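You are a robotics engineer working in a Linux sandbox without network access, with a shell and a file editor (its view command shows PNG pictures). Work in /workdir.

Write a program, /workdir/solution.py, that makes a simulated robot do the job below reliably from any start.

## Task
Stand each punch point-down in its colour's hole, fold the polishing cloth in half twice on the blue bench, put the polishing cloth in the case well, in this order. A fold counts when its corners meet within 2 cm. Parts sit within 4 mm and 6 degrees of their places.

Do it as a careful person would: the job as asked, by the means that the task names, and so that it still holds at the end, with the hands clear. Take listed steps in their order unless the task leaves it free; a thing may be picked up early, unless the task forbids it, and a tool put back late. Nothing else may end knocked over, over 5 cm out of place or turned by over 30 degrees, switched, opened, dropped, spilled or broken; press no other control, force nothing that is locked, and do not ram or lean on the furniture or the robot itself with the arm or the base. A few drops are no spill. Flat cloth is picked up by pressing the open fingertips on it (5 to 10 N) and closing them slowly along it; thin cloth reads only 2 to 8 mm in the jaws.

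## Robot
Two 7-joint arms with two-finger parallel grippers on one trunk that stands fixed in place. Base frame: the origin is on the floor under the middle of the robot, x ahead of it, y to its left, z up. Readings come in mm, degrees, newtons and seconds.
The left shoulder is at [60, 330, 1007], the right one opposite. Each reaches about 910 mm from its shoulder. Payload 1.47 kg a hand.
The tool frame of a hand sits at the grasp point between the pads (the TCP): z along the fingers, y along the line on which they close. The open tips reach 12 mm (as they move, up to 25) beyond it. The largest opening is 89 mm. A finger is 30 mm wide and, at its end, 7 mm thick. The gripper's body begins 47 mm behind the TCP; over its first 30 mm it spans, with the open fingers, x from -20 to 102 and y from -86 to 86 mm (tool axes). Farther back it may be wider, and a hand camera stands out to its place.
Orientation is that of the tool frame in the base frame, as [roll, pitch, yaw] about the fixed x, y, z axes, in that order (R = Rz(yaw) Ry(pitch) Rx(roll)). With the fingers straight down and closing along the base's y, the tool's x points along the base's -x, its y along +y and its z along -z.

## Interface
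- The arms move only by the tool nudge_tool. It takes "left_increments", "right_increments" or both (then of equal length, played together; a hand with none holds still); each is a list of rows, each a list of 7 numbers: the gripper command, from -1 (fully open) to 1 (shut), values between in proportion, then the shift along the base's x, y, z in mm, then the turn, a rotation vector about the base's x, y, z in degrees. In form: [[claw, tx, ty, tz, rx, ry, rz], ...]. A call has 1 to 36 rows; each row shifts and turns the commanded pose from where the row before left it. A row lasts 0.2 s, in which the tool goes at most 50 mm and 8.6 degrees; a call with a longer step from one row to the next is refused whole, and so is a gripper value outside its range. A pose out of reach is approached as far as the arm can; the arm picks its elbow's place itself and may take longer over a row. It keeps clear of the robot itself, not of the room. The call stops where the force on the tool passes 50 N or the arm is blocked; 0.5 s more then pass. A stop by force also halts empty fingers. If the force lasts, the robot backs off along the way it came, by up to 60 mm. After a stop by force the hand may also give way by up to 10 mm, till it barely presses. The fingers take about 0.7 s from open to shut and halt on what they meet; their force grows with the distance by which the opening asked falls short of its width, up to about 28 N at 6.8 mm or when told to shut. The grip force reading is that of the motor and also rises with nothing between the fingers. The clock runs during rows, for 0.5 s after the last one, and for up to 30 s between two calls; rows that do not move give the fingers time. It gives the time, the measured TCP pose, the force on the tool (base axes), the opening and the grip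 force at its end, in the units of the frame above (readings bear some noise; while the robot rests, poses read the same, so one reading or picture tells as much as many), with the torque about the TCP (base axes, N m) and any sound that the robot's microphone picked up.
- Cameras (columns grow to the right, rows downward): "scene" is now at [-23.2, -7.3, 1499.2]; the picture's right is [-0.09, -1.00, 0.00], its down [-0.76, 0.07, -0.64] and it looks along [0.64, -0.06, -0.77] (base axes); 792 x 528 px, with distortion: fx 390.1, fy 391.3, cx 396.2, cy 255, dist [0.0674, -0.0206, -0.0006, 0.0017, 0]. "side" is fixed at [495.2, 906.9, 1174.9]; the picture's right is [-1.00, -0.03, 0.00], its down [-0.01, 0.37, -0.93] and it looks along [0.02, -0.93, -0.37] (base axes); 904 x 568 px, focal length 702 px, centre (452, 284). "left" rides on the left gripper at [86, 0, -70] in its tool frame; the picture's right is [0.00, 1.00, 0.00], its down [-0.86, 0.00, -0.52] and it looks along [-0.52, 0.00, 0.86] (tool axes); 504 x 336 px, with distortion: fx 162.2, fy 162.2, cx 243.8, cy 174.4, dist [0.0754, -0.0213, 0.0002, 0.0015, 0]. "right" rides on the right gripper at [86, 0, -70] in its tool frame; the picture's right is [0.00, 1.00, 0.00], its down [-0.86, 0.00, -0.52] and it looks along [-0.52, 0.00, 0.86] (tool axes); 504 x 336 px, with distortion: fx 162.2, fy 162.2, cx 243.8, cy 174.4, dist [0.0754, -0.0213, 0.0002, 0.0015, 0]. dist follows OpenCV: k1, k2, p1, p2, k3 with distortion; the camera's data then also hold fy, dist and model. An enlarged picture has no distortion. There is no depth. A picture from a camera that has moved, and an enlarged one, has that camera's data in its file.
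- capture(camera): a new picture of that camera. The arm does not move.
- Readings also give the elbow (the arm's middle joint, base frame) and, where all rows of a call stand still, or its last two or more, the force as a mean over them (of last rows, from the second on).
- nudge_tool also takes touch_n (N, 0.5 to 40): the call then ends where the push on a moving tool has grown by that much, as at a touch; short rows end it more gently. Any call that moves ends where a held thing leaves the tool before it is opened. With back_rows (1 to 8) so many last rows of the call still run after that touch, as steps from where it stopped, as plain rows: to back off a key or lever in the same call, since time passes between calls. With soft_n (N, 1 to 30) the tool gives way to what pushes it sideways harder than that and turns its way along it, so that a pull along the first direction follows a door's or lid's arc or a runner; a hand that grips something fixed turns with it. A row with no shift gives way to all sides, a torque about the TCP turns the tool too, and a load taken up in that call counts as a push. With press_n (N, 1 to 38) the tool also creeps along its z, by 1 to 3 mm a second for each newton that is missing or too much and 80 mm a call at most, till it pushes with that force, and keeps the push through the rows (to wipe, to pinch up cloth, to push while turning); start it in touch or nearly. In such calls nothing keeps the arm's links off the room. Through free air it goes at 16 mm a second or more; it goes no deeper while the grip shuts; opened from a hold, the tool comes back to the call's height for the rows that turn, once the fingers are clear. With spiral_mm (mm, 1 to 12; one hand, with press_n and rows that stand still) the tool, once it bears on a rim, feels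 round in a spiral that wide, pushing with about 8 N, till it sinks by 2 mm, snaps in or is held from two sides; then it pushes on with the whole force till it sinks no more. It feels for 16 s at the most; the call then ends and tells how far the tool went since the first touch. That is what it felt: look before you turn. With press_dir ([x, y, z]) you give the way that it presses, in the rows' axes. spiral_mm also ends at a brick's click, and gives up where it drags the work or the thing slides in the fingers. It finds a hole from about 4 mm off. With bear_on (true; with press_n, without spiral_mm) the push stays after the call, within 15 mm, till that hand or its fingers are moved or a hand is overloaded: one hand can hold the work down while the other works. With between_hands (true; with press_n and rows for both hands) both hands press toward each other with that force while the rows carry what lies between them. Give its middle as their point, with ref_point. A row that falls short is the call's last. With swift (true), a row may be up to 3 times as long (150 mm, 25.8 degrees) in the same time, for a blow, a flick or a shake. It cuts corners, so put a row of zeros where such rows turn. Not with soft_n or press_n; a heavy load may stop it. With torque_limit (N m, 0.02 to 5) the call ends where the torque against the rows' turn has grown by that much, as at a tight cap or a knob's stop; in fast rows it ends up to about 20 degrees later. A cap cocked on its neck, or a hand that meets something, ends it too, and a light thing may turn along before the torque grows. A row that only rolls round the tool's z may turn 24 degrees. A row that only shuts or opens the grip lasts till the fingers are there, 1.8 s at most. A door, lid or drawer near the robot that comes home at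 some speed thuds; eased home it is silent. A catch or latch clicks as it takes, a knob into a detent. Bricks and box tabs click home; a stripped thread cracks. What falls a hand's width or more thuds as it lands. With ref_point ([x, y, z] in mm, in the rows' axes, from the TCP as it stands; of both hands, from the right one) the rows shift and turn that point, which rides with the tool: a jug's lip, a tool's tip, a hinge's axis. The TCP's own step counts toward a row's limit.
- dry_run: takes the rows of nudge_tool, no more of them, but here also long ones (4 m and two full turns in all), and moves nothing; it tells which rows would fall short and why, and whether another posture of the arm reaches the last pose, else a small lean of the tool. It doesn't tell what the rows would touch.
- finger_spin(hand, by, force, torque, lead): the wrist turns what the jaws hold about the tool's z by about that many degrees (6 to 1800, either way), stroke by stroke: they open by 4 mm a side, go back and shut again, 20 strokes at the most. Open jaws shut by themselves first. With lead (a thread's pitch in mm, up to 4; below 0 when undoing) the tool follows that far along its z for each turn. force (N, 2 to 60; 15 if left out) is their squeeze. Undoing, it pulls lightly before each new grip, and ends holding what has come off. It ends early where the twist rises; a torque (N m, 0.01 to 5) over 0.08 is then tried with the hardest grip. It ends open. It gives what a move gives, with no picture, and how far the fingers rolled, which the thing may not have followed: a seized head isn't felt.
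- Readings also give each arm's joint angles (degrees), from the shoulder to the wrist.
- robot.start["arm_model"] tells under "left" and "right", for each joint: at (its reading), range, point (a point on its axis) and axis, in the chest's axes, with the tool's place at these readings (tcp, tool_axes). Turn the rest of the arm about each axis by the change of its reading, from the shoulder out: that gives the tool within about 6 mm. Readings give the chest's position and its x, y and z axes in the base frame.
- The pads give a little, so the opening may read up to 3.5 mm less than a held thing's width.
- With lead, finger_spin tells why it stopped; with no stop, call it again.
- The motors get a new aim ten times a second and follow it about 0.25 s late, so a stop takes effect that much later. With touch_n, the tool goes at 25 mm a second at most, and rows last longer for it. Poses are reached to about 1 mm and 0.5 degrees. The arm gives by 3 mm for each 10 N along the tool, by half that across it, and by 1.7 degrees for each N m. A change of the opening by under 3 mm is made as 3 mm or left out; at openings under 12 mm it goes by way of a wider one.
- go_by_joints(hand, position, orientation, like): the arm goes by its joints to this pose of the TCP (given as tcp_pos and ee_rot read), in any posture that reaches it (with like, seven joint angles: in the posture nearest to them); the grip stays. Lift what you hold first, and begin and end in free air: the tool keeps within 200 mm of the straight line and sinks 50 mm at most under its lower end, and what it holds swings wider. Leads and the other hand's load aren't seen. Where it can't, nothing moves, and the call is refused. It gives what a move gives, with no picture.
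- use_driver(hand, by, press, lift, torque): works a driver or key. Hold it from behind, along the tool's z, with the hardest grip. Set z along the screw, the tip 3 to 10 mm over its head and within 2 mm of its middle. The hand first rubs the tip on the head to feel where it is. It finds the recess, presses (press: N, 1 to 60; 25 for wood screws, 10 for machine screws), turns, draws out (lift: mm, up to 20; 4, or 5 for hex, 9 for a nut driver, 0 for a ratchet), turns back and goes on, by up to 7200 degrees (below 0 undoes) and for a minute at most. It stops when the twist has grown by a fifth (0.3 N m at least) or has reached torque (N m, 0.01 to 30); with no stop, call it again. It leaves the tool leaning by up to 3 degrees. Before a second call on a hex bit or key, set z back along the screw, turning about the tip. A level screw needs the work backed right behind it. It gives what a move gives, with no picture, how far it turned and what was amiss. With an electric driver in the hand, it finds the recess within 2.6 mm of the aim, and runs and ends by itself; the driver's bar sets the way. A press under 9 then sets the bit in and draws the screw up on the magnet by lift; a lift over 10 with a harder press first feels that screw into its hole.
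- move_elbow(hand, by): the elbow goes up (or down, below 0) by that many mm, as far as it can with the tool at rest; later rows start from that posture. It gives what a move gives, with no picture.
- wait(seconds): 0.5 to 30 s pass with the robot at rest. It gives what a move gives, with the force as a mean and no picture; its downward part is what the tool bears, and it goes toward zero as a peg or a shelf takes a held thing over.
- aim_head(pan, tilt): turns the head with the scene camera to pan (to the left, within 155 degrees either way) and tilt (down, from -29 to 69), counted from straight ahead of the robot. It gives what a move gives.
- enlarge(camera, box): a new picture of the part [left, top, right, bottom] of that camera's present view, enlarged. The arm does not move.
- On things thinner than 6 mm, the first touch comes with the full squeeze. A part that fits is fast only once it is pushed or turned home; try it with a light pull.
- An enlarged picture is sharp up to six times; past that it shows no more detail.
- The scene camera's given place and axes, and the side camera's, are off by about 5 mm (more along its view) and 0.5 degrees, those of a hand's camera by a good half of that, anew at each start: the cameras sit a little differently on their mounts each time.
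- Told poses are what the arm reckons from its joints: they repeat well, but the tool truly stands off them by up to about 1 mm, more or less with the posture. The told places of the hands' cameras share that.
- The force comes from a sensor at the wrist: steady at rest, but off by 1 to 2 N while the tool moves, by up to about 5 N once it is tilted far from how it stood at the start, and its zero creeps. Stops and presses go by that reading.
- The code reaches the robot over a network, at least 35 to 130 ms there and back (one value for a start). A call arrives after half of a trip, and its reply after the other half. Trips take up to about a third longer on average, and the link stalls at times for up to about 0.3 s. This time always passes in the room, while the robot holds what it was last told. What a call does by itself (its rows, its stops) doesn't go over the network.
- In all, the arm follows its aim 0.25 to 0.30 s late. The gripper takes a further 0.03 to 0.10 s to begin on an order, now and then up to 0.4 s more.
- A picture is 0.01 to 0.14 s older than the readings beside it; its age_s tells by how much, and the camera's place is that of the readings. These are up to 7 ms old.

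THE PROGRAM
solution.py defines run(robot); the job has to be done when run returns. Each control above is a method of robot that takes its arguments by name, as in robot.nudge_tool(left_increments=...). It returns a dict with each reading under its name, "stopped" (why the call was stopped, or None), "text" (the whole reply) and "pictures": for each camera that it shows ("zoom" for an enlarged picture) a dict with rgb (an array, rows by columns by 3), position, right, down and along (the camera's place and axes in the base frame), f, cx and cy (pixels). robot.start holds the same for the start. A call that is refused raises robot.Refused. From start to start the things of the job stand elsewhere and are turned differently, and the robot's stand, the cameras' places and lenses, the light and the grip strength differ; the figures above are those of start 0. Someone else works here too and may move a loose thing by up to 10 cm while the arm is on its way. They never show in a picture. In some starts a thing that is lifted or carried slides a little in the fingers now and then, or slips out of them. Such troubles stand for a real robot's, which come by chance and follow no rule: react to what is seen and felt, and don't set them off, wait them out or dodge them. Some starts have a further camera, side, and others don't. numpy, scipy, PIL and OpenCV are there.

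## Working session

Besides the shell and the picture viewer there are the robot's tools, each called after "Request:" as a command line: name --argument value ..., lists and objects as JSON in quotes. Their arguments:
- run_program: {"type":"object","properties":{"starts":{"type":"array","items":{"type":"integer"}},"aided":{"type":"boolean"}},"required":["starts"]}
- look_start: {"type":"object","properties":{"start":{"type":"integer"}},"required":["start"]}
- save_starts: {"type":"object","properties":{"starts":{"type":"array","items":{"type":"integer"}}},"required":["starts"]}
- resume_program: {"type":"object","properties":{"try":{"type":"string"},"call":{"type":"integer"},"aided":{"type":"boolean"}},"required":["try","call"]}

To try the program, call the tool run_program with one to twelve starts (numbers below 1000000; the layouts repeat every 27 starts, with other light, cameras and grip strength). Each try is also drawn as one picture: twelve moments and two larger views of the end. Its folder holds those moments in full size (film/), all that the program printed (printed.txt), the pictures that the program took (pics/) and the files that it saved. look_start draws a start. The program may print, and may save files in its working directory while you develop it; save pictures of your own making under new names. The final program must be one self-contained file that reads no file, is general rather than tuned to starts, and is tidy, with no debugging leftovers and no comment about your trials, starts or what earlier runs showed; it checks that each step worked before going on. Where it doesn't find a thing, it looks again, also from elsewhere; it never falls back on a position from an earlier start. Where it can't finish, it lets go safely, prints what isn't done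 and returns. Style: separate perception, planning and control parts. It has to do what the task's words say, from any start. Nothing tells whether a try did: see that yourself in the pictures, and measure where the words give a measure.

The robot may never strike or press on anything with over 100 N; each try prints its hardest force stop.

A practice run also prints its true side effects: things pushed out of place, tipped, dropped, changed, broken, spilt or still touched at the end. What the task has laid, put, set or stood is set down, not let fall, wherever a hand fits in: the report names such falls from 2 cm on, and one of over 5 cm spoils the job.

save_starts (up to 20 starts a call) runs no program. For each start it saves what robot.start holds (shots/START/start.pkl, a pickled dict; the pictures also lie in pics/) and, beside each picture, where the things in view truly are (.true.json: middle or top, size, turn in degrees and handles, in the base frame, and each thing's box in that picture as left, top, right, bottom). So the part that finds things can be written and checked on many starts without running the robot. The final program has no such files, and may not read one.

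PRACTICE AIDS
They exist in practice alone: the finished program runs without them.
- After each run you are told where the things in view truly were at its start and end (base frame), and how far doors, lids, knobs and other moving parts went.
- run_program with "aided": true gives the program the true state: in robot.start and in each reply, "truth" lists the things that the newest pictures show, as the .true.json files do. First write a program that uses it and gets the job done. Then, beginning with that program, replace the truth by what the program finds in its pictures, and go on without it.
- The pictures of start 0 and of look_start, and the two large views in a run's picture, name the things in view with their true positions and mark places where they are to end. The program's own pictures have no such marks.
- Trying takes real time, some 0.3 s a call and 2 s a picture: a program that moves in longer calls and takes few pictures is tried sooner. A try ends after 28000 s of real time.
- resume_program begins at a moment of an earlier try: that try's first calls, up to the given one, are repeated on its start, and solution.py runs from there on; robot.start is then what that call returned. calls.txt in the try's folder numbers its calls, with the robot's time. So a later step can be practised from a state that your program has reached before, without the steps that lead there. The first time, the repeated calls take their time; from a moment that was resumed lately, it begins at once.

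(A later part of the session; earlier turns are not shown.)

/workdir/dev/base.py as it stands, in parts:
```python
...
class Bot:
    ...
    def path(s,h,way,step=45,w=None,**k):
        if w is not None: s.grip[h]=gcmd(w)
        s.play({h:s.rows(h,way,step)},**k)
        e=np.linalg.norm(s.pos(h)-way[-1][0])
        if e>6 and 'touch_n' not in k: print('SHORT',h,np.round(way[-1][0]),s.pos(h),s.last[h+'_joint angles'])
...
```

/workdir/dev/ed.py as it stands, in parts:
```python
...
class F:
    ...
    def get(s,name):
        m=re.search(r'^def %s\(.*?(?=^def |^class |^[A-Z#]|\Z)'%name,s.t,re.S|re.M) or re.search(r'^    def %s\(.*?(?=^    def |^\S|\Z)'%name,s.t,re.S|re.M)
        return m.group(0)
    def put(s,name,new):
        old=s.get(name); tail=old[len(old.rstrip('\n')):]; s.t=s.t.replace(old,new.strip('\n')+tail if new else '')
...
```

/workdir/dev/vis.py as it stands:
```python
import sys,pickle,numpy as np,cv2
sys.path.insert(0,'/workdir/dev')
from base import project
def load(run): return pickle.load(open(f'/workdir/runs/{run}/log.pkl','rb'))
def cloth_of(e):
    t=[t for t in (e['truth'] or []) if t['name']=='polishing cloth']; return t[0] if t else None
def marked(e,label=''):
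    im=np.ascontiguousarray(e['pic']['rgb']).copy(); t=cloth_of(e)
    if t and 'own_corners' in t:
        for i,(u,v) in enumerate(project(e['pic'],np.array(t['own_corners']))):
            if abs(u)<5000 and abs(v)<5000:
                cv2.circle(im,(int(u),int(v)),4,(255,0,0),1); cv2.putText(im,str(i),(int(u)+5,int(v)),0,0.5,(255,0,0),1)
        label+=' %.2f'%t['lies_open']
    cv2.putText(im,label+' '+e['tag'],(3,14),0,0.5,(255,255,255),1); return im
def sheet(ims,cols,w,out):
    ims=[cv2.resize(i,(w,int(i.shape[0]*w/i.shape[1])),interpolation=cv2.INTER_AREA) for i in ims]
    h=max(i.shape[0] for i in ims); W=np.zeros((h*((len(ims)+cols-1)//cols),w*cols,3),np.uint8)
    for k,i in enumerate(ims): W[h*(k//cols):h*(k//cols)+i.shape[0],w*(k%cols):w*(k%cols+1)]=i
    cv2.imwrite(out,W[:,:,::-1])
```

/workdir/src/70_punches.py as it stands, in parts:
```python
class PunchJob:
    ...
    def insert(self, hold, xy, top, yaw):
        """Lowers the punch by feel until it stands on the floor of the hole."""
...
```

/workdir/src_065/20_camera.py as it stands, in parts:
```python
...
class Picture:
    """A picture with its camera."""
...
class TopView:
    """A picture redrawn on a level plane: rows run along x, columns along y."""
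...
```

```bash
cd /workdir; cat src/10_geometry.py src/20_camera.py
```

```text
"""Punches into their holes, then the polishing cloth folded twice and laid in the case well.

Units are mm, degrees and newtons; places are in the robot's base frame.
The file has four parts: geometry, perception, planning and control.
"""
from collections import namedtuple
from contextlib import suppress
from copy import copy
from itertools import combinations, product

import cv2
import numpy as np
from scipy import ndimage, optimize
from scipy.sparse.csgraph import dijkstra
from scipy.spatial.transform import Rotation

LEFT, RIGHT = "left", "right"
SHOULDER = {LEFT: np.array([60.0, 330.0, 1007.0]), RIGHT: np.array([60.0, -330.0, 1007.0])}
OPEN = 89.0                 # widest opening of the jaws
TIP = 25.0                  # the shut fingertips stand this far beyond the TCP
CAMERA_IN_TOOL = np.array([86.0, 0.0, -70.0])
CAMERA_AXIS = np.array([-0.517, 0.0, 0.856])
DOWN = [0.0, 0.0, -1.0]

BENCH_Z = 740.0
CLOTH_SIDE = 295.0

COLOURS = ("white", "yellow", "orange", "red", "pink", "purple", "blue", "green", "black")
PUNCH_LENGTH = {colour: 112.0 + 4 * i for i, colour in enumerate(COLOURS)}
PUNCH_RADIUS = 6.0
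PIN_RADIUS = {colour: 1.0 + 0.5 * i for i, colour in enumerate(COLOURS)}
HEAD_RADIUS = 4.9           # of the flat on the head
SLEEVE = (9.0, 45.0)        # the coloured grip runs between these distances from the head
PITCH = 31.0                # spacing of the holes, in the case and in the rack
HOLE_TOP = BENCH_Z + 62
HOLE_FLOOR = BENCH_Z + 6    # also the floor of the case well
WELL_RIM = BENCH_Z + 32


# ----------------------------------------------------------------------------------------------
# Geometry
# ----------------------------------------------------------------------------------------------

Pose = namedtuple("Pose", "p R")


def unit(angle):
    return np.array([np.cos(np.radians(angle)), np.sin(np.radians(angle))])


def bearing(v):
    return float(np.degrees(np.arctan2(v[1], v[0])))


def wrap(angle, period=360.0):
    return (angle + period / 2) % period - period / 2


def nearest(angle, to, period):
    """The angle, changed by whole periods so that it lies closest to `to`."""
    return to + wrap(angle - to, period)


def length(v):
    return float(np.linalg.norm(v))


def at_height(xy, z):
    xy = np.asarray(xy, float)[..., :2]
    return np.concatenate([xy, np.broadcast_to(z, xy.shape[:-1])[..., None]], -1)


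def circle(centre, radius, z, count=8):
    return at_height(np.asarray(centre)[:2] + radius * unit(np.arange(count) * 360 / count).T, z)


def turn(axis, angle):
    return Rotation.from_euler(axis, angle, degrees=True).as_matrix()


def pointing_down(yaw, pitch=0.0, roll=0.0):
    """Tool axes with the camera side toward `yaw`; the fingers lean toward that side by `pitch`
    and toward yaw + 90 by `roll`."""
    return turn("z", yaw) @ turn("x", roll) @ turn("y", -pitch) @ np.diag([1.0, -1.0, -1.0])


def yaw_of(R):
    return float(np.degrees(np.arctan2(R[0, 1], -R[1, 1])))


def lean_of(R):
    return float(np.degrees(np.arccos(np.clip(-R[2, 2], -1, 1))))


def azimuth(hand, point):
    return bearing(np.asarray(point)[:2] - SHOULDER[hand][:2])


def tip_pose(xy, height, R):
    """The pose that puts the shut fingertips at xy, `height` above the bench."""
    return Pose(at_height(xy, BENCH_Z + height) - TIP * R[:, 2], R)


def tip_of(pose):
    return pose.p + TIP * pose.R[:, 2]


def backed(pose, by):
    """The pose, drawn back along the fingers."""
    return Pose(pose.p - by * pose.R[:, 2], pose.R)


def tip_reach(opening):
    """How far the fingertips stand beyond the TCP at this opening; they swing on 55 mm links."""
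    return np.sqrt(55.0 ** 2 - (opening / 2 - 9.0) ** 2) - 30.0


class Case:
    """The gift case. Its own x runs along the holes from white to black; the well lies toward -y."""

    HALF_LENGTH, BAR_HALF_WIDTH, WELL_MIDDLE, WELL_FRONT, WALL = 148.0, 22.0, -113.0, -210.0, 7.0
    RING = (7.7, 12.6)

    def __init__(self, middle, angle):
        self.middle, self.angle = np.asarray(middle, float), float(angle)
        self.axes = np.array([unit(angle), unit(angle + 90)])

    def place(self, local):
        return self.middle + np.asarray(local, float) @ self.axes

    def local(self, xy):
        return (np.asarray(xy, float)[..., :2] - self.middle) @ self.axes.T

    def hole(self, colour):
        return self.place([(COLOURS.index(colour) - 4) * PITCH, 0])

    @property
    def well(self):
        return self.place([0, self.WELL_MIDDLE])

    @property
    def corners(self):
        x, back, front = self.HALF_LENGTH, self.BAR_HALF_WIDTH, self.WELL_FRONT
        return self.place([[x, back], [-x, back], [-x, front], [x, front]])

    @property
    def bar(self):
        """Corners of the raised bar that has the holes."""
        return self.place(np.array([[1, 1], [-1, 1], [-1, -1], [1, -1]]) * [self.HALF_LENGTH, self.BAR_HALF_WIDTH])

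    def beyond_well(self, xy):
        """How far points lie outside the well's walls; below zero inside."""
        half = [self.HALF_LENGTH - self.WALL, -self.BAR_HALF_WIDTH - self.WELL_MIDDLE]
        return (np.abs(self.local(xy) - [0, self.WELL_MIDDLE]) - half).max(-1)

    def beyond_case(self, xy):
        """How far points lie outside the case; below zero inside."""
        middle = (self.WELL_FRONT + self.BAR_HALF_WIDTH) / 2
        return (np.abs(self.local(xy) - [0, middle]) - [self.HALF_LENGTH, self.BAR_HALF_WIDTH - middle]).max(-1)

    @property
    def left_end(self):
        return float(self.corners[:, 1].max())


def head_height(colour):
    """Height of the head of a punch that stands in a hole."""
    return HOLE_FLOOR + PUNCH_LENGTH[colour]


def row_holes(middle, angle):
    return middle + np.outer(np.arange(-4, 5) * PITCH, unit(angle))


# ----------------------------------------------------------------------------------------------
# Perception: pictures in, places out
# ----------------------------------------------------------------------------------------------

class Picture:
    """A picture with its camera."""

    def __init__(self, data):
        self.rgb = np.asarray(data["rgb"], np.float32)
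        self.position = np.array(data["position"], float)
        self.axes = np.array([data["right"], data["down"], data["along"]], float)
        self.focal = np.array([data["f"], data.get("fy") or data["f"]], float)
        self.centre = np.array([data["cx"], data["cy"]], float)
        self.dist = data.get("dist")
        self.size = np.array(self.rgb.shape[1::-1])

    def project(self, points):
        local = (np.asarray(points, float) - self.position) @ self.axes.T
        depth = np.maximum(local[..., 2], 1e-3)
        x, y = local[..., 0] / depth, local[..., 1] / depth
        if self.dist is not None:
            k1, k2, p1, p2, k3 = self.dist
            r = np.minimum(x * x + y * y, 4.0)
            gain = 1 + k1 * r + k2 * r ** 2 + k3 * r ** 3
            x, y = (x * gain + 2 * p1 * x * y + p2 * (r + 2 * x * x),
                    y * gain + p1 * (r + 2 * y * y) + 2 * p2 * x * y)
        return np.stack([x, y], -1) * self.focal + self.centre

    def meet(self, seen_at, other):
        """Where the rays to these points end on their level if the camera truly stands like `other`."""
        rays = (seen_at - self.position) @ self.axes.T @ other.axes
        return other.position + rays * ((seen_at[..., 2] - other.position[2]) / rays[..., 2])[..., None]

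    def frame(self, points):
        """The smallest box of the picture's shape that holds the points."""
        uv = self.project(points)
        low, high = uv.min(0), uv.max(0)
        half = self.size / 2 * np.clip(((high - low) / self.size).max(), 1 / 6, 1)
        middle = np.clip((low + high) / 2, half, self.size - half)
        return [*(middle - half), *(middle + half)]

    def shifted(self, error):
        """The same picture, its camera moved (mm) and turned (degrees) along its own axes."""
        other = copy(self)
        other.position = self.position + error[:3] @ self.axes
        other.axes = self.axes @ Rotation.from_rotvec(error[3:] @ self.axes, degrees=True).as_matrix().T
        return other

    def sample(self, points):
        """Colours at a grid of points in space; black outside the picture."""
        uv = np.clip(self.project(points), -9, 9999).astype(np.float32)
        return cv2.remap(self.rgb, uv[..., 0], uv[..., 1], cv2.INTER_LINEAR)


class TopView:
    """A picture redrawn on a level plane: rows run along x, columns along y."""

    def __init__(self, picture, centre, half, z, cell=1.0):
        count = int(2 * half / cell)
        self.cell = cell
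        self.origin = np.asarray(centre, float)[:2] - (count - 1) * cell / 2
        self.xy = self.origin + cell * np.stack(np.indices((count, count)), -1)
        self.rgb = picture.sample(at_height(self.xy, z))

    def inside(self, points):
        """Mask of the convex patch that the points span."""
        cells = np.int32(np.round((points - self.origin) / self.cell))[:, ::-1]
        return cv2.fillConvexPoly(np.zeros(self.rgb.shape[:2], np.uint8), cv2.convexHull(cells.copy()), 1) > 0

    def contour(self, mask):
        """Counter-clockwise outline of the largest patch in the mask, or None."""
        found, _ = cv2.findContours(mask.astype(np.uint8), cv2.RETR_EXTERNAL, cv2.CHAIN_APPROX_NONE)
        if not found:
            return None
        points = self.origin + self.cell * max(found, key=cv2.contourArea)[:, 0, ::-1]
        return points if cv2.contourArea(points.astype(np.float32), True) > 0 else points[::-1]


def best_match(view, image, pattern, angles, measure=cv2.TM_CCOEFF_NORMED, within=np.inf):
    """(likeness, middle, angle) of the place where an image drawn on the view looks most like the pattern,
    no farther from the view's middle than `within`."""
    count = len(image)
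    offsets = np.indices(count + 1 - np.array(pattern.shape[:2])) - (count - np.array(pattern.shape[:2]))[:, None, None] / 2
    allowed = np.uint8(view.cell * np.hypot(*offsets) <= within)
    best = (-np.inf, None, None)
    for angle in angles:
        spin = cv2.getRotationMatrix2D(((count - 1) / 2,) * 2, float(angle), 1.0)
        turned = cv2.warpAffine(image, spin, (count, count), flags=cv2.WARP_INVERSE_MAP | cv2.INTER_LINEAR)
        _, likeness, _, corner = cv2.minMaxLoc(cv2.matchTemplate(turned, pattern, measure), allowed)
        if likeness > best[0]:
            column, row = spin @ [corner[0] + (pattern.shape[1] - 1) / 2, corner[1] + (pattern.shape[0] - 1) / 2, 1]
            best = (likeness, view.origin + view.cell * np.array([row, column]), float(angle))
    return best


def pattern_grid(half_length, half_width, cell):
    rows, columns = (np.arange(-int(half / cell), int(half / cell) + 1) * cell for half in (half_length, half_width))
    return np.stack(np.meshgrid(rows, columns, indexing="ij"), -1)


def oblong_pattern(half_size, margin, cell):
    grid = np.abs(pattern_grid(*(half_size + margin), cell))
    return np.clip((half_size - grid) / cell + 0.5, 0, 1).prod(-1).astype(np.float32)


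def edge_strength(picture, points, normals):
    """0 to 1 for each set of points: how plainly the colour changes across them."""
    inside, outside = (np.sqrt(picture.sample(points + side * normals) + 12) for side in (-1, 1))
    return np.tanh(np.linalg.norm(inside - outside, axis=-1) / 2).mean(-1)


def snap(picture, points, normals, reach):
    """(strength, shift): the level shift, within reach, that lays a model's edges on the picture's."""
    shift = np.zeros(3)
    for half, step in ((reach, 0.5), (0.6, 0.1)):
        shifts = shift + at_height(pattern_grid(half, half, step).reshape(-1, 2), 0)
        strength = edge_strength(picture, points + shifts[:, None], normals)
        shift = shifts[np.argmax(strength)]
    return float(strength.max()), shift[:2]
```

```bash
cd /workdir; cat src/60_rig.py src/62_bench.py; ls runs | tail -40; cat dev/lib.py; cat dev/ed.py
```

```text
# ----------------------------------------------------------------------------------------------
# Control
# ----------------------------------------------------------------------------------------------

class Failed(Exception):
    """A step of the job could not be done."""


def jaw_command(opening):
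    return float(np.clip(1 - 2 * opening / OPEN, -1, 1))


def swing(hand, start, goal):
    """The turn from start to goal as (change of yaw, change of lean); the yaw goes the way round
    that keeps the wrist within its range."""
    yaws = [nearest(yaw_of(pose.R), azimuth(hand, pose.p), 360) for pose in (start, goal)]
    lean = turn("z", -yaws[1]) @ goal.R @ (turn("z", -yaws[0]) @ start.R).T
    return yaws[1] - yaws[0], Rotation.from_matrix(lean).as_rotvec(degrees=True)


def rows_needed(hand, start, goal, step):
    yaw, lean = swing(hand, start, goal)
    return int(max(1, np.ceil(length(goal.p - start.p) / step), np.ceil(np.hypot(yaw, length(lean)) / 8)))


def increments(hand, start, goal, count):
    yaw, lean = swing(hand, start, goal)
    first = yaw_of(start.R)
    axes = [turn("z", first + yaw * s) @ Rotation.from_rotvec(lean * s, degrees=True).as_matrix()
            @ turn("z", -first) @ start.R for s in np.linspace(0, 1, count + 1)]
    return [[*(goal.p - start.p) / count, *Rotation.from_matrix(b @ a.T).as_rotvec(degrees=True)]
            for a, b in zip(axes, axes[1:])]


class Rig:
    """The robot's controls, in terms of poses, openings and pictures."""

    STILL = [0.0] * 6

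    def __init__(self, robot):
        self.robot = robot
        self.state = robot.start
        self.opening = {hand: OPEN for hand in SHOULDER}
        self.mount_error = {hand: np.zeros(6) for hand in SHOULDER}
        self.wide = {}

    def pose(self, hand):
        R = Rotation.from_euler("xyz", self.state[f"{hand}_ee_rot"], degrees=True).as_matrix()
        return Pose(np.array(self.state[f"{hand}_tcp_pos"], float), R)

    def force(self, hand):
        return np.array(self.state[f"{hand}_contact_force"], float)

    def width(self, hand):
        return self.state[f"{hand}_gripper_width"]

    def squeeze(self, hand):
        return self.state[f"{hand}_finger_force"]

    def play(self, rows, **options):
        """Runs rows of [opening, shift, turn] for one or both hands; tells why it stopped, if it did."""
        count = max(map(len, rows.values()))
        for first in range(0, count, 36):
            part = {hand: own[first:first + 36] for hand, own in rows.items()}
            self.opening.update({hand: own[-1][0] for hand, own in part.items()})
            self.state = self.robot.nudge_tool(**options, **{
                f"{hand}_increments": [[jaw_command(row[0]), *map(float, row[1:])] for row in own]
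                for hand, own in part.items()})
            if self.state["stopped"]:
                break
        return self.state["stopped"]

    def move(self, ways, step=48.0, **options):
        """Takes each hand through its list of poses, leg by leg together."""
        rows = {hand: [] for hand in ways}
        at = {hand: self.pose(hand) for hand in ways}
        for leg in range(max(map(len, ways.values()))):
            goal = {hand: way[min(leg, len(way) - 1)] for hand, way in ways.items()}
            count = max(rows_needed(hand, at[hand], goal[hand], step) for hand in ways)
            for hand in ways:
                rows[hand] += [[self.opening[hand], *row] for row in increments(hand, at[hand], goal[hand], count)]
            at = goal
        return self.play(rows, **options)

    def go(self, hand, *poses, opening=None, **options):
        if opening is not None:
            self.opening[hand] = opening
        return self.move({hand: poses}, **options)

    def arrived(self, hand, pose, within=8.0):
        return length(self.pose(hand).p - pose.p) < within

    def can_go(self, hand, *poses):
        """Whether the arm would get through these poses."""
        rows = []
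        for start, goal in zip((self.pose(hand), *poses), poses):
            rows += [[0.0, *map(float, row)]
                     for row in increments(hand, start, goal, -(-rows_needed(hand, start, goal, 150) // 3))]
        try:
            return "every row is in reach" in self.robot.dry_run(**{f"{hand}_increments": rows})["text"]
        except self.robot.Refused:
            return False

    def holds_punch(self, hand):
        return self.opening[hand] == 0 and 1.5 < self.width(hand) < 16

    def raised(self, hand, by):
        pose = self.pose(hand)
        return Pose(pose.p + [0, 0, by], pose.R)

    def jaws(self, hands, *openings, **options):
        return self.play({hand: [[opening, *self.STILL] for opening in openings] for hand in hands}, **options)

    def rest(self, hand, pose):
        """Goes by the joints, which also unwinds the arm into its usual posture."""
        angles = Rotation.from_matrix(pose.R).as_euler("xyz", degrees=True)
        try:
            self.state = self.robot.go_by_joints(hand=hand, position=pose.p.tolist(), orientation=angles.tolist(),
                                                 like=[0, -10, 0, 100, 0, 90, 0])
        except self.robot.Refused:
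            self.go(hand, pose)

    def _picture(self, camera, data):
        picture = Picture(data)
        return picture.shifted(self.mount_error[camera]) if camera in SHOULDER else picture

    def capture(self, camera):
        data = self.robot.capture(camera=camera)["pictures"][camera]
        self.wide[camera] = Picture(data), self.pose(camera) if camera in SHOULDER else None
        return self._picture(camera, data)

    def look(self, camera, points):
        """An enlarged picture that just holds these points."""
        if camera not in self.wide:
            self.capture(camera)
        wide, then = self.wide[camera]
        if then is not None:
            now = self.pose(camera)
            points = (points - now.p) @ now.R @ then.R.T + then.p
        box = [int(round(edge)) for edge in wide.frame(points)]
        return self._picture(camera, self.robot.enlarge(camera=camera, box=box)["pictures"]["zoom"])


PARK = {LEFT: Pose(np.array([330.0, 560.0, 1100.0]), pointing_down(20)),
        RIGHT: Pose(np.array([330.0, -560.0, 1100.0]), pointing_down(-20))}
WORK_AREA = np.array([620.0, -120.0])


class Bench:
    """What is known about the things on the bench, and the looks that keep it up to date."""

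    def __init__(self, rig):
        self.rig = rig
        self.case = None
        self.rack = None
        self.placed = []        # the punches that stand in their holes
        self.strays = {}        # those that have dropped into a wrong hole, and where
        self.edge = None
        self.cloth = None

    def travel(self, hand, goal, opening=None):
        """Up to the travel height, across, and down to the goal; tells whether the hand got there."""
        rig = self.rig
        for attempt in range(3):
            if attempt == 2:
                rig.go(hand, aloft(hand, rig.pose(hand), 50))
                rig.rest(hand, aloft(hand, goal, 50))
            low = [pose for pose in (rig.pose(hand), goal) if tip_of(pose)[2] < TRAVEL_HEIGHT - 1]
            stopped = rig.go(hand, *[aloft(hand, pose) for pose in low], goal, opening=opening)
            if rig.arrived(hand, goal) or (stopped and "force" in stopped):
                break
            note("travel short", hand, rig.pose(hand).p - goal.p, [l for l in rig.state["text"].split("\n") if "reach" in l] if not stopped else stopped[:70])
        return rig.arrived(hand, goal)

    def park(self, hand):
        rig = self.rig
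        if not rig.arrived(hand, PARK[hand]):
            rig.go(hand, aloft(hand, rig.pose(hand), 130 if rig.holds_punch(hand) else 60))
            rig.rest(hand, PARK[hand])

    def give_way(self, hand):
        """Takes the other hand out of this one's way."""
        self.park(LEFT if hand == RIGHT else RIGHT)

    def standing(self):
        return {**self.rack.punches, **self.strays, **{colour: self.case.hole(colour) for colour in self.placed}}

    def look_from_above(self, hand, xy, radius, height=450.0, aside=(0, 0), yaw=None, opening=OPEN):
        """A picture of the bench round xy, from a camera that stands over it or that far aside."""
        yaw = azimuth(hand, xy) if yaw is None else yaw
        target = at_height(np.asarray(xy)[:2] + aside - 0.26 * height * unit(yaw), BENCH_Z)
        self.travel(hand, viewpoint(hand, target, height, yaw, 15), opening)
        return self.rig.look(hand, circle(xy, radius, BENCH_Z))

    def overviews(self, hand):
        """Wide pictures of the bench from one place after another."""
        self.park(hand)
        yield self.rig.capture("scene")
        side = 1 if hand == LEFT else -1
        for y in (150, 400, -50):
            target = np.array([620, side * y, BENCH_Z])
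            self.travel(hand, viewpoint(hand, target, 450, azimuth(hand, target), 30))
            yield self.rig.capture(hand)

    def search(self, hand, find, confirm, what):
        """Looks for a thing from afar until a close look confirms the place."""
        for picture in self.overviews(hand):
            guess = find(picture)
            found = None if guess is None else confirm(guess)
            if found is not None:
                return found
        raise Failed(f"the {what} is nowhere to be seen")

    def view_rings(self, hand, swivel, pitch):
        """(picture, case) from a close look at the rings, or None."""
        case = self.case
        self.travel(hand, viewpoint(hand, at_height(case.middle, HOLE_TOP), 270,
                                    azimuth(hand, case.middle) + swivel, pitch))
        picture = self.rig.look(hand, np.concatenate([circle(case.hole(COLOURS[end]), 30, HOLE_TOP) for end in (0, -1)]))
        found = find_case(picture, case, 40)
        return None if found is None else (picture, found)

    def look_into(self, hand, case):
        """A picture from over the well, whence neither the bar nor the punches hide anything."""
        return self.look_from_above(hand, case.place([0, -94]), 240, 400, -50 * case.axes[1], opening=None)

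    def view_case(self, hand, guess):
        """The case, if it lies near the guess."""
        for _ in range(2):
            picture = self.look_into(hand, guess)
            spotted = spot_case(picture, guess.well, 130)
            if spotted is None or length(spotted.middle - guess.middle) < 40:
                break
            guess = spotted
        return spotted and find_case(picture, spotted, 12)

    def locate_case(self, hand):
        seen = self.case and self.view_case(hand, self.case)
        self.case = seen or self.search(hand, lambda picture: spot_case(picture, WORK_AREA, 380),
                                        lambda guess: self.view_case(hand, guess), "case")
        note("case", self.case.middle, self.case.angle)

    def calibrate(self, hand):
        """Measures how the hand's camera sits on its mount, from three looks at the rings."""
        for _ in range(3):
            sightings = [self.view_rings(hand, swivel, pitch) for swivel, pitch in ((-80, 0), (0, 30), (80, 0))]
            if all(sightings) and np.ptp([case.middle for _, case in sightings], axis=0).max() < 15:
                error, self.case = mount_error(sightings)
                self.rig.mount_error[hand] += error
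                note("mount", hand, error)
                return
            self.locate_case(hand)

    def survey(self):
        """Finds the case and the bench's edge, and calibrates both hands' cameras."""
        for hand in (LEFT, RIGHT):
            self.give_way(hand)
            self.locate_case(hand)
            self.calibrate(hand)
            if hand == LEFT:
                self.locate_edge()

    def view_rack(self, middle, angle, margin=30.0):
        """The rack and its punches from a close look at its side, or None."""
        wanted = [colour for colour in COLOURS if colour not in self.placed]
        target = at_height(middle, HOLE_TOP + 35)
        self.travel(RIGHT, viewpoint(RIGHT, target, 290, nearest(angle, azimuth(RIGHT, middle), 180) + 90, 0),
                    opening=OPEN)
        return find_rack(self.rig.look(RIGHT, circle(middle, 140 + margin, target[2])), middle, margin + 20, wanted)

    def locate_rack(self):
        seen = self.rack and self.view_rack(self.rack.middle, self.rack.angle, margin=110)
        self.rack = seen or self.search(RIGHT, lambda picture: locate_rack(picture, WORK_AREA - [0, 100], 330),
                                        lambda guess: self.view_rack(*guess, margin=50), "rack")
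        note("rack", self.rack.middle, self.rack.angle, len(self.rack.punches))

    def view_well(self, hand):
        """The outline of the cloth in or on the case, or None."""
        self.give_way(hand)
        self.locate_case(hand)
        return find_cloth_in_case(self.look_into(hand, self.case), self.case)

    def check_holes(self, colour):
        """Finds out whether that punch stands in one of the holes that were free."""
        self.locate_case(RIGHT)
        holes = {hole: self.case.hole(hole) for hole in COLOURS}
        taken = [xy for other, xy in self.standing().items() if other != colour]
        free = {hole: xy for hole, xy in holes.items() if all(length(xy - other) > 15 for other in taken)}
        self.strays.pop(colour, None)
        for pose in side_views(self.case)[:2]:
            if self.travel(RIGHT, pose, OPEN):
                picture = self.rig.look(RIGHT, circle(self.case.middle, 170, HOLE_TOP + 35))
                hole = punches_in_holes(picture, [colour], free).get(colour)
                note("holes", colour, hole)
                if hole == colour:
                    return self.placed.append(colour)
                if hole is not None:
                    return self.strays.update({colour: holes[hole]})

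    def locate_fallen(self, colour, near):
        """Looks for a fallen punch near a place, and then ever farther off."""
        grid = pattern_grid(130, 650, 260).reshape(-1, 2) + [[(self.edge + 900) / 2, 0]]
        places = [np.asarray(near)[:2]] + sorted((xy + [dx, 0] for xy in grid for dx in (-130, 130)),
                                                 key=lambda xy: length(xy - near[:2]))
        for place in places:
            hand = RIGHT if place[1] < 150 else LEFT
            self.give_way(hand)
            for fit in spot_fallen(self.look_from_above(hand, place, 240, 420), colour, place, 300, self.edge):
                middle = fit[:2] + 30 * unit(fit[3])
                punch = find_fallen([self.look_from_above(hand, middle, 100, 320, aside * unit(fit[3] + 60))
                                     for aside in (0, 85, -85)], colour, fit)
                if punch is not None:
                    return punch
        raise Failed(f"the {colour} punch has fallen and is nowhere to be seen")

    def locate_edge(self):
        y = self.case.left_end + 300
        guess = find_bench_edge(self.rig.capture("scene"), [350, y - 300], 220)
        for x in ([] if guess is None else [guess + 20]) + [300, 450]:
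            self.edge = find_bench_edge(self.look_from_above(LEFT, [x + 60, y], 170, yaw=0), [x, y], 100)
            if self.edge is not None:
                return
        raise Failed("the bench's edge is nowhere to be seen")

    def view_cloth(self, around, radius=250.0):
        """The cloth's outline from above, or None; looks again if it lies off the middle of the picture."""
        for _ in range(3):
            cloth = find_cloth(self.look_from_above(LEFT, around, radius, yaw=0), around, radius + 60, self.case)
            if cloth is None or np.abs(cloth.points - around).max() < radius - 5:
                break
            around, radius = cloth.centre, 250.0
        return cloth

    def locate_cloth(self, around=None, radius=250.0):
        seen = None if around is None else self.view_cloth(np.asarray(around, float), radius)
        self.cloth = seen or self.search(LEFT, lambda picture: find_cloth(picture, [620, 300], 560, self.case),
                                         lambda guess: self.view_cloth(guess.centre), "cloth")
        note("cloth", self.cloth.centre)
        return self.cloth
054_start54
054_start60
054_start62
055_start55
055_start57
055_start64
056_start56
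056_start58
056_start63
057_start88
057_start93
057_start99
058_start88
059_start88
060_start88
061_start93
062_start93
063_start0
064_start108
064_start117
064_start119
064_start121
064_start122
064_start133
065_start8
066_start93
067_start135
067_start144
067_start147
067_start148
067_start149
067_start160
068_start148
069_start148
070_start139
070_start142
070_start144
070_start145
070_start146
070_start160
import glob,json,pickle
_src=''.join(open(f).read() for f in sorted(glob.glob('/workdir/src/*.py')))
exec(compile(_src,'SRC','exec'))
def things(s):
    T={}
    for f in glob.glob(f'/workdir/shots/{s}/pics/*.true.json')+glob.glob(f'/workdir/shots/{(s+27)%54}/pics/*.true.json'):
        for t in json.load(open(f))['things']: T[t['name']]=t
    return T
def true_case(T):
    c=T['gift case']; return Case(np.array(c['centre'][:2])+94*unit(c['yaw']+90),c['yaw'])
def true_punches(T): return {c:np.array(T[c+' grip punch']['centre'][:2]) for c in COLOURS if c+' grip punch' in T}
import re
class F:
    def __init__(s,n):
        import glob; s.p=glob.glob(f'/workdir/src/{n}*.py')[0]; s.t=open(s.p).read()
    def __enter__(s): return s
    def __exit__(s,*a):
        if a[0] is None: open(s.p,'w').write(s.t)
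    def sub(s,a,b):
        assert a in s.t,(s.p,a); s.t=s.t.replace(a,b)
    def get(s,name):
        m=re.search(r'^def %s\(.*?(?=^def |^class |^[A-Z#]|\Z)'%name,s.t,re.S|re.M) or re.search(r'^    def %s\(.*?(?=^    def |^\S|\Z)'%name,s.t,re.S|re.M)
        return m.group(0)
    def put(s,name,new):
        old=s.get(name); tail=old[len(old.rstrip('\n')):]; s.t=s.t.replace(old,new.strip('\n')+tail if new else '')
    def after(s,name,new):
        old=s.get(name); gap='\n\n' if old.startswith(' ') else '\n\n\n'; body=old.rstrip('\n'); s.t=s.t.replace(old,body+gap+new.strip('\n')+old[len(body):])
```

```bash
cd /workdir; cat > dev/colr.py <<'E'
import sys,glob,os
sys.path.insert(0,'dev')
from lib import *
from vis import load,cloth_of,sheet
runs=sorted(os.path.basename(p) for p in glob.glob('runs/0[4-7]*') if os.path.exists(p+'/log.pkl'))
seen=set()
for r in runs[::-1]:
    n=int(r.split('start')[1])
    if n in seen: continue
    try: L=load(r)
    except Exception as e: continue
    rows=[]
    for e in L:
        t=cloth_of(e)
        if e['cam']!='left' or not t or e['pic'].get('dist') is not None: continue
        if t['top_z']>790: continue
        p=Picture(e['pic'])
        if abs(p.axes[2][2])<0.85: continue
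        bt=[x for x in e['truth'] if x['name']=='blue bench']
        if not bt: continue
        edge=(bt[0].get('top') or bt[0]['centre'])[0]-423
        c=np.array(t['centre'][:2])
        if t['lies_open']<0.2: continue
        v=TopView(p,c,45,742,1.0); rgb=cv2.GaussianBlur(v.rgb,(0,0),0.7).reshape(-1,3)
        if rgb.sum(1).min()<5: continue
        q=(rgb[:,1]-rgb[:,2])/(rgb[:,1]+16)
        f=TopView(p,[edge-60,c[1]],30,740,1.0); fr=f.rgb.reshape(-1,3); fr=fr[fr.sum(1)>20]
        qf=(fr[:,1]-fr[:,2])/(fr[:,1]+16) if len(fr)>500 else None
        rows.append((np.percentile(q,10),np.median(q),np.median(rgb,0),None if qf is None else (np.median(qf),np.percentile(qf,95),np.median(fr,0))))
    if len(rows)<3: continue
    seen.add(n)
    w=min(rows,key=lambda x:x[1]); fl=[x[3] for x in rows if x[3]]
    fw=sorted(fl,key=lambda x:x[0])[len(fl)//2] if fl else None
    print(r,len(rows),'cloth med %.2f worst %.2f (p10 %.2f)'%(np.median([x[1] for x in rows]),w[1],w[0]),w[2].round(),'floor',fw and ('%.2f p95 %.2f'%fw[:2],fw[2].round()))
E
python dev/colr.py
```

```text
070_start160 26 cloth med 0.32 worst 0.27 (p10 0.24) [237. 210. 150.] floor ('0.03 p95 0.04', array([161., 158., 153.], dtype=float32))
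070_start146 15 cloth med 0.47 worst 0.40 (p10 0.38) [194. 168.  95.] floor ('0.07 p95 0.07', array([147., 144., 134.], dtype=float32))
070_start145 14 cloth med 0.45 worst 0.42 (p10 0.37) [210. 181.  98.] floor ('0.09 p95 0.10', array([152., 148., 133.], dtype=float32))
070_start144 15 cloth med 0.49 worst 0.44 (p10 0.42) [208. 173.  89.] floor ('0.05 p95 0.06', array([151., 144., 137.], dtype=float32))
070_start142 15 cloth med 0.43 worst 0.40 (p10 0.38) [185. 155.  87.] floor ('0.06 p95 0.07', array([113., 107.,  99.], dtype=float32))
070_start139 19 cloth med 0.30 worst -0.07 (p10 -0.09) [137. 153. 166.] floor ('0.07 p95 0.09', array([149., 140., 129.], dtype=float32))
067_start149 14 cloth med 0.47 worst 0.40 (p10 0.38) [200. 171.  96.] floor ('0.04 p95 0.06', array([133., 128., 122.], dtype=float32))
067_start148 18 cloth med 0.42 worst 0.30 (p10 0.28) [220. 185. 125.] floor ('0.08 p95 0.13', array([14., 12., 10.], dtype=float32))
067_start147 14 cloth med 0.48 worst 0.40 (p10 0.38) [225. 190. 107.] floor ('0.06 p95 0.07', array([139., 132., 122.], dtype=float32))
067_start135 14 cloth med 0.51 worst 0.43 (p10 0.40) [206. 167.  89.] floor ('0.07 p95 0.09', array([132., 121., 111.], dtype=float32))
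066_start93 13 cloth med 0.54 worst 0.53 (p10 0.50) [213. 173.  72.] floor ('0.10 p95 0.12', array([132., 122., 108.], dtype=float32))
064_start133 20 cloth med 0.33 worst 0.30 (p10 0.25) [202. 177. 119.] floor ('0.02 p95 0.02', array([156., 154., 151.], dtype=float32))
064_start122 14 cloth med 0.45 worst 0.39 (p10 0.37) [206. 175. 101.] floor ('0.06 p95 0.07', array([142., 137., 128.], dtype=float32))
064_start121 55 cloth med 0.40 worst 0.32 (p10 0.29) [233. 208. 137.] floor ('0.05 p95 0.11', array([12., 12., 11.], dtype=float32))
064_start119 24 cloth med 0.39 worst 0.32 (p10 0.27) [192. 163. 106.] floor ('0.10 p95 0.11', array([144., 135., 120.], dtype=float32))
064_start117 34 cloth med 0.42 worst 0.39 (p10 0.36) [229. 191. 111.] floor ('0.07 p95 0.08', array([155., 146., 135.], dtype=float32))
064_start108 14 cloth med 0.44 worst 0.37 (p10 0.35) [190. 169. 100.] floor ('0.05 p95 0.06', array([133., 133., 126.], dtype=float32))
057_start99 17 cloth med 0.39 worst 0.32 (p10 0.29) [249. 215. 141.] floor ('0.08 p95 0.09', array([167., 159., 146.], dtype=float32))
057_start88 14 cloth med 0.44 worst 0.42 (p10 0.37) [202. 171.  94.] floor ('0.08 p95 0.08', array([149., 144., 131.], dtype=float32))
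054_start62 14 cloth med 0.37 worst 0.00 (p10 -0.10) [109. 104.  94.] floor ('0.06 p95 0.08', array([138., 134., 124.], dtype=float32))
051_start8 3 cloth med 0.61 worst 0.60 (p10 0.52) [209. 173.  60.] floor ('0.03 p95 0.04', array([130., 128., 123.], dtype=float32))
050_start0 3 cloth med 0.61 worst 0.53 (p10 0.50) [210. 167.  69.] floor ('0.12 p95 0.13', array([133., 119., 102.], dtype=float32))
049_start11 3 cloth med 0.58 worst 0.51 (p10 0.48) [199. 158.  69.] floor ('0.10 p95 0.11', array([128., 117., 103.], dtype=float32))
040_start12 12 cloth med 0.43 worst 0.37 (p10 0.33) [202. 178. 107.] floor ('0.04 p95 0.05', array([140., 138., 131.], dtype=float32))
```

```bash
cd /workdir; cp -r src src_070; python - <<'E'
import sys; sys.path.insert(0,'dev')
from ed import F
with F('30') as f:
    f.put('is_cloth','''
def is_cloth(rgb):
    """Mask of what is yellow, judged against the cloth's own shade, which glare can make pale."""
    r, g, b = np.moveaxis(cv2.GaussianBlur(rgb, (0, 0), 0.7), -1, 0)
    yellow = (g - b - 4) / (g + 1) * (g > 0.62 * r)
    shade = np.median(yellow[yellow > 0.17]) if yellow.max() > 0.17 else 1.0
    return yellow > np.clip(0.5 * shade, 0.12, 0.25)
''')
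E
cat > dev/colr2.py <<'E'
import sys,glob,os
sys.path.insert(0,'dev')
from lib import *
from vis import load,cloth_of,sheet
ims=[]
for spec in sys.argv[1:]:
    r,ns=spec.split(':'); L=load(r)
    idx=[i for i,e in enumerate(L) if e['cam']=='left' and cloth_of(e) and e['pic'].get('dist') is None and abs(Picture(e['pic']).axes[2][2])>0.85]
    for k in map(int,ns.split(',')):
        e=L[idx[k]]; t=cloth_of(e); p=Picture(e['pic'])
        v=TopView(p,t['centre'][:2],260,742,0.75)
        m=is_cloth(v.rgb); im=v.rgb.astype(np.uint8).copy()
        c,_=cv2.findContours(m.astype(np.uint8),cv2.RETR_LIST,cv2.CHAIN_APPROX_NONE); cv2.drawContours(im,c,-1,(255,0,0),1)
        cv2.putText(im,'%s %d %s'%(r,e['n'],e['tag']),(5,20),0,0.7,(255,255,255),2); ims.append(im)
sheet(ims,4,400,'v/a.png')
E
python dev/colr2.py 070_start139:3,5,7,8,9,10,11,12 070_start160:8,10,12,13
```

```text
(no output)
```

View /workdir/v/a.png

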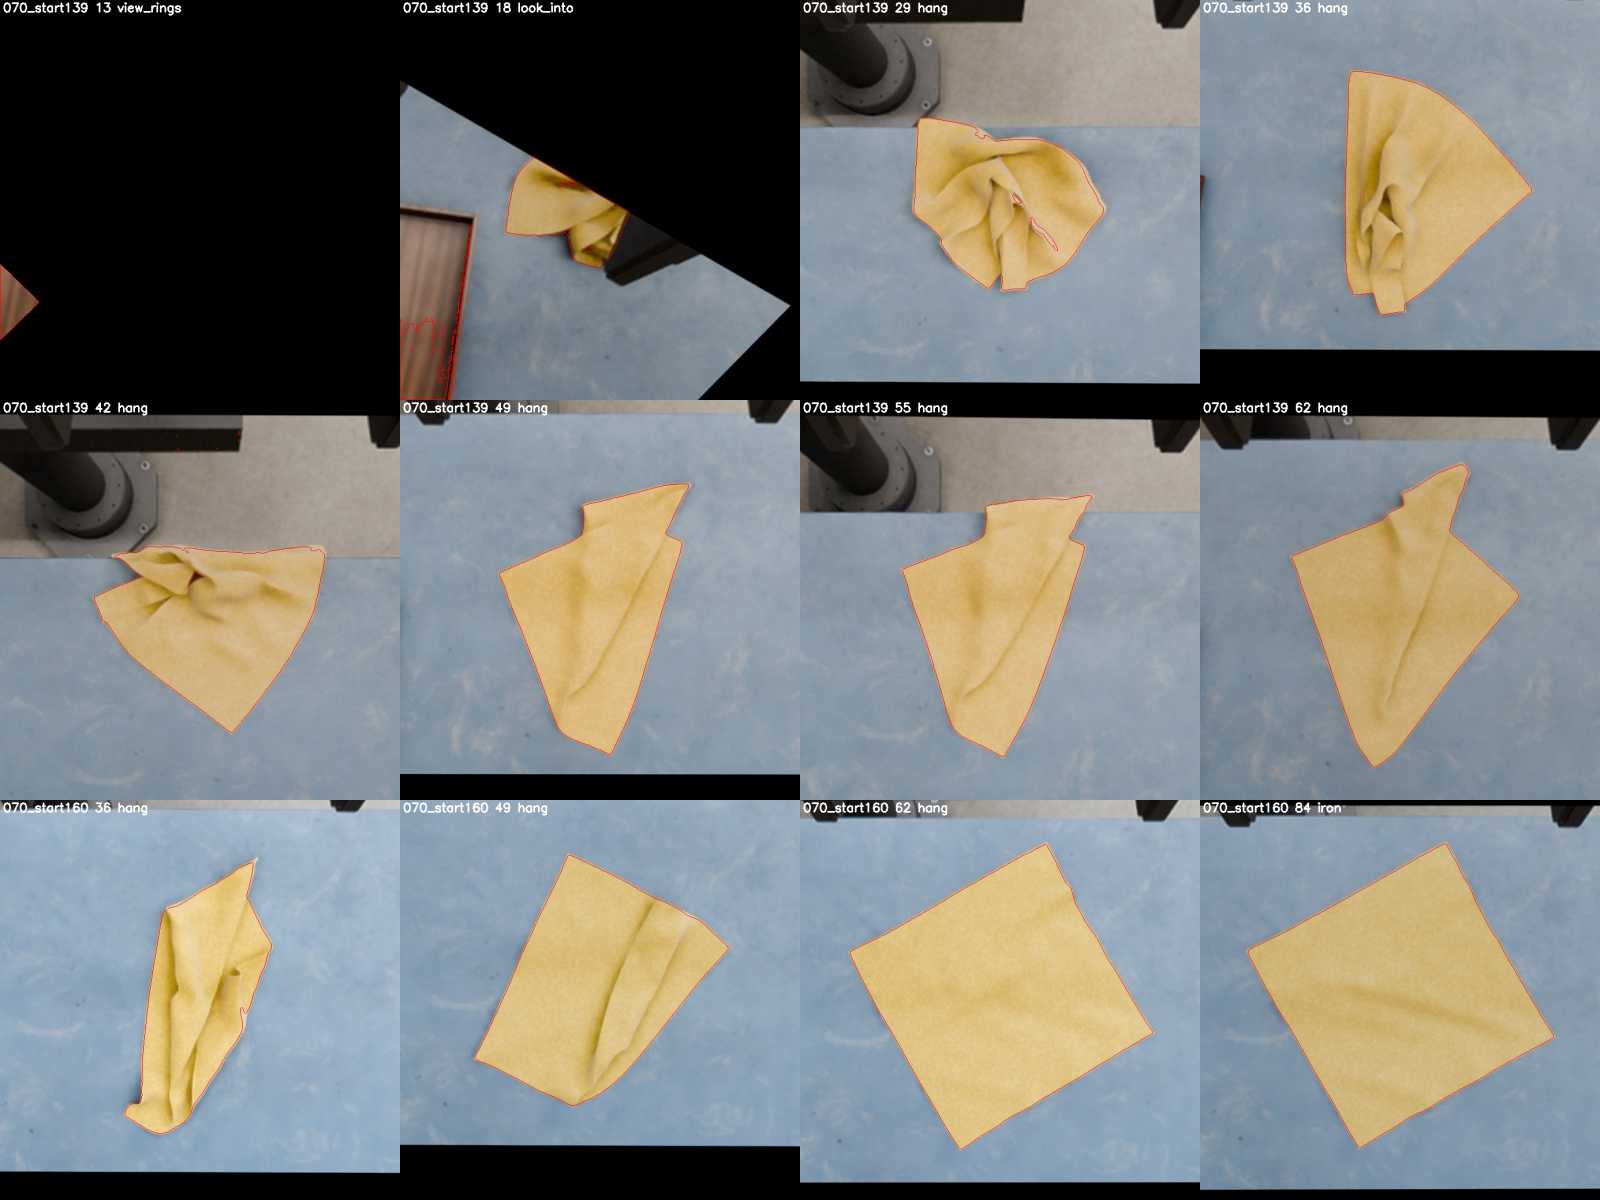

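```bash
cd /workdir; python dev/colr2.py 070_start139:13,14,15,16,17,18,19,20 070_start160:14,15,16,17,18,19,20,21
```

```text
(no output)
```

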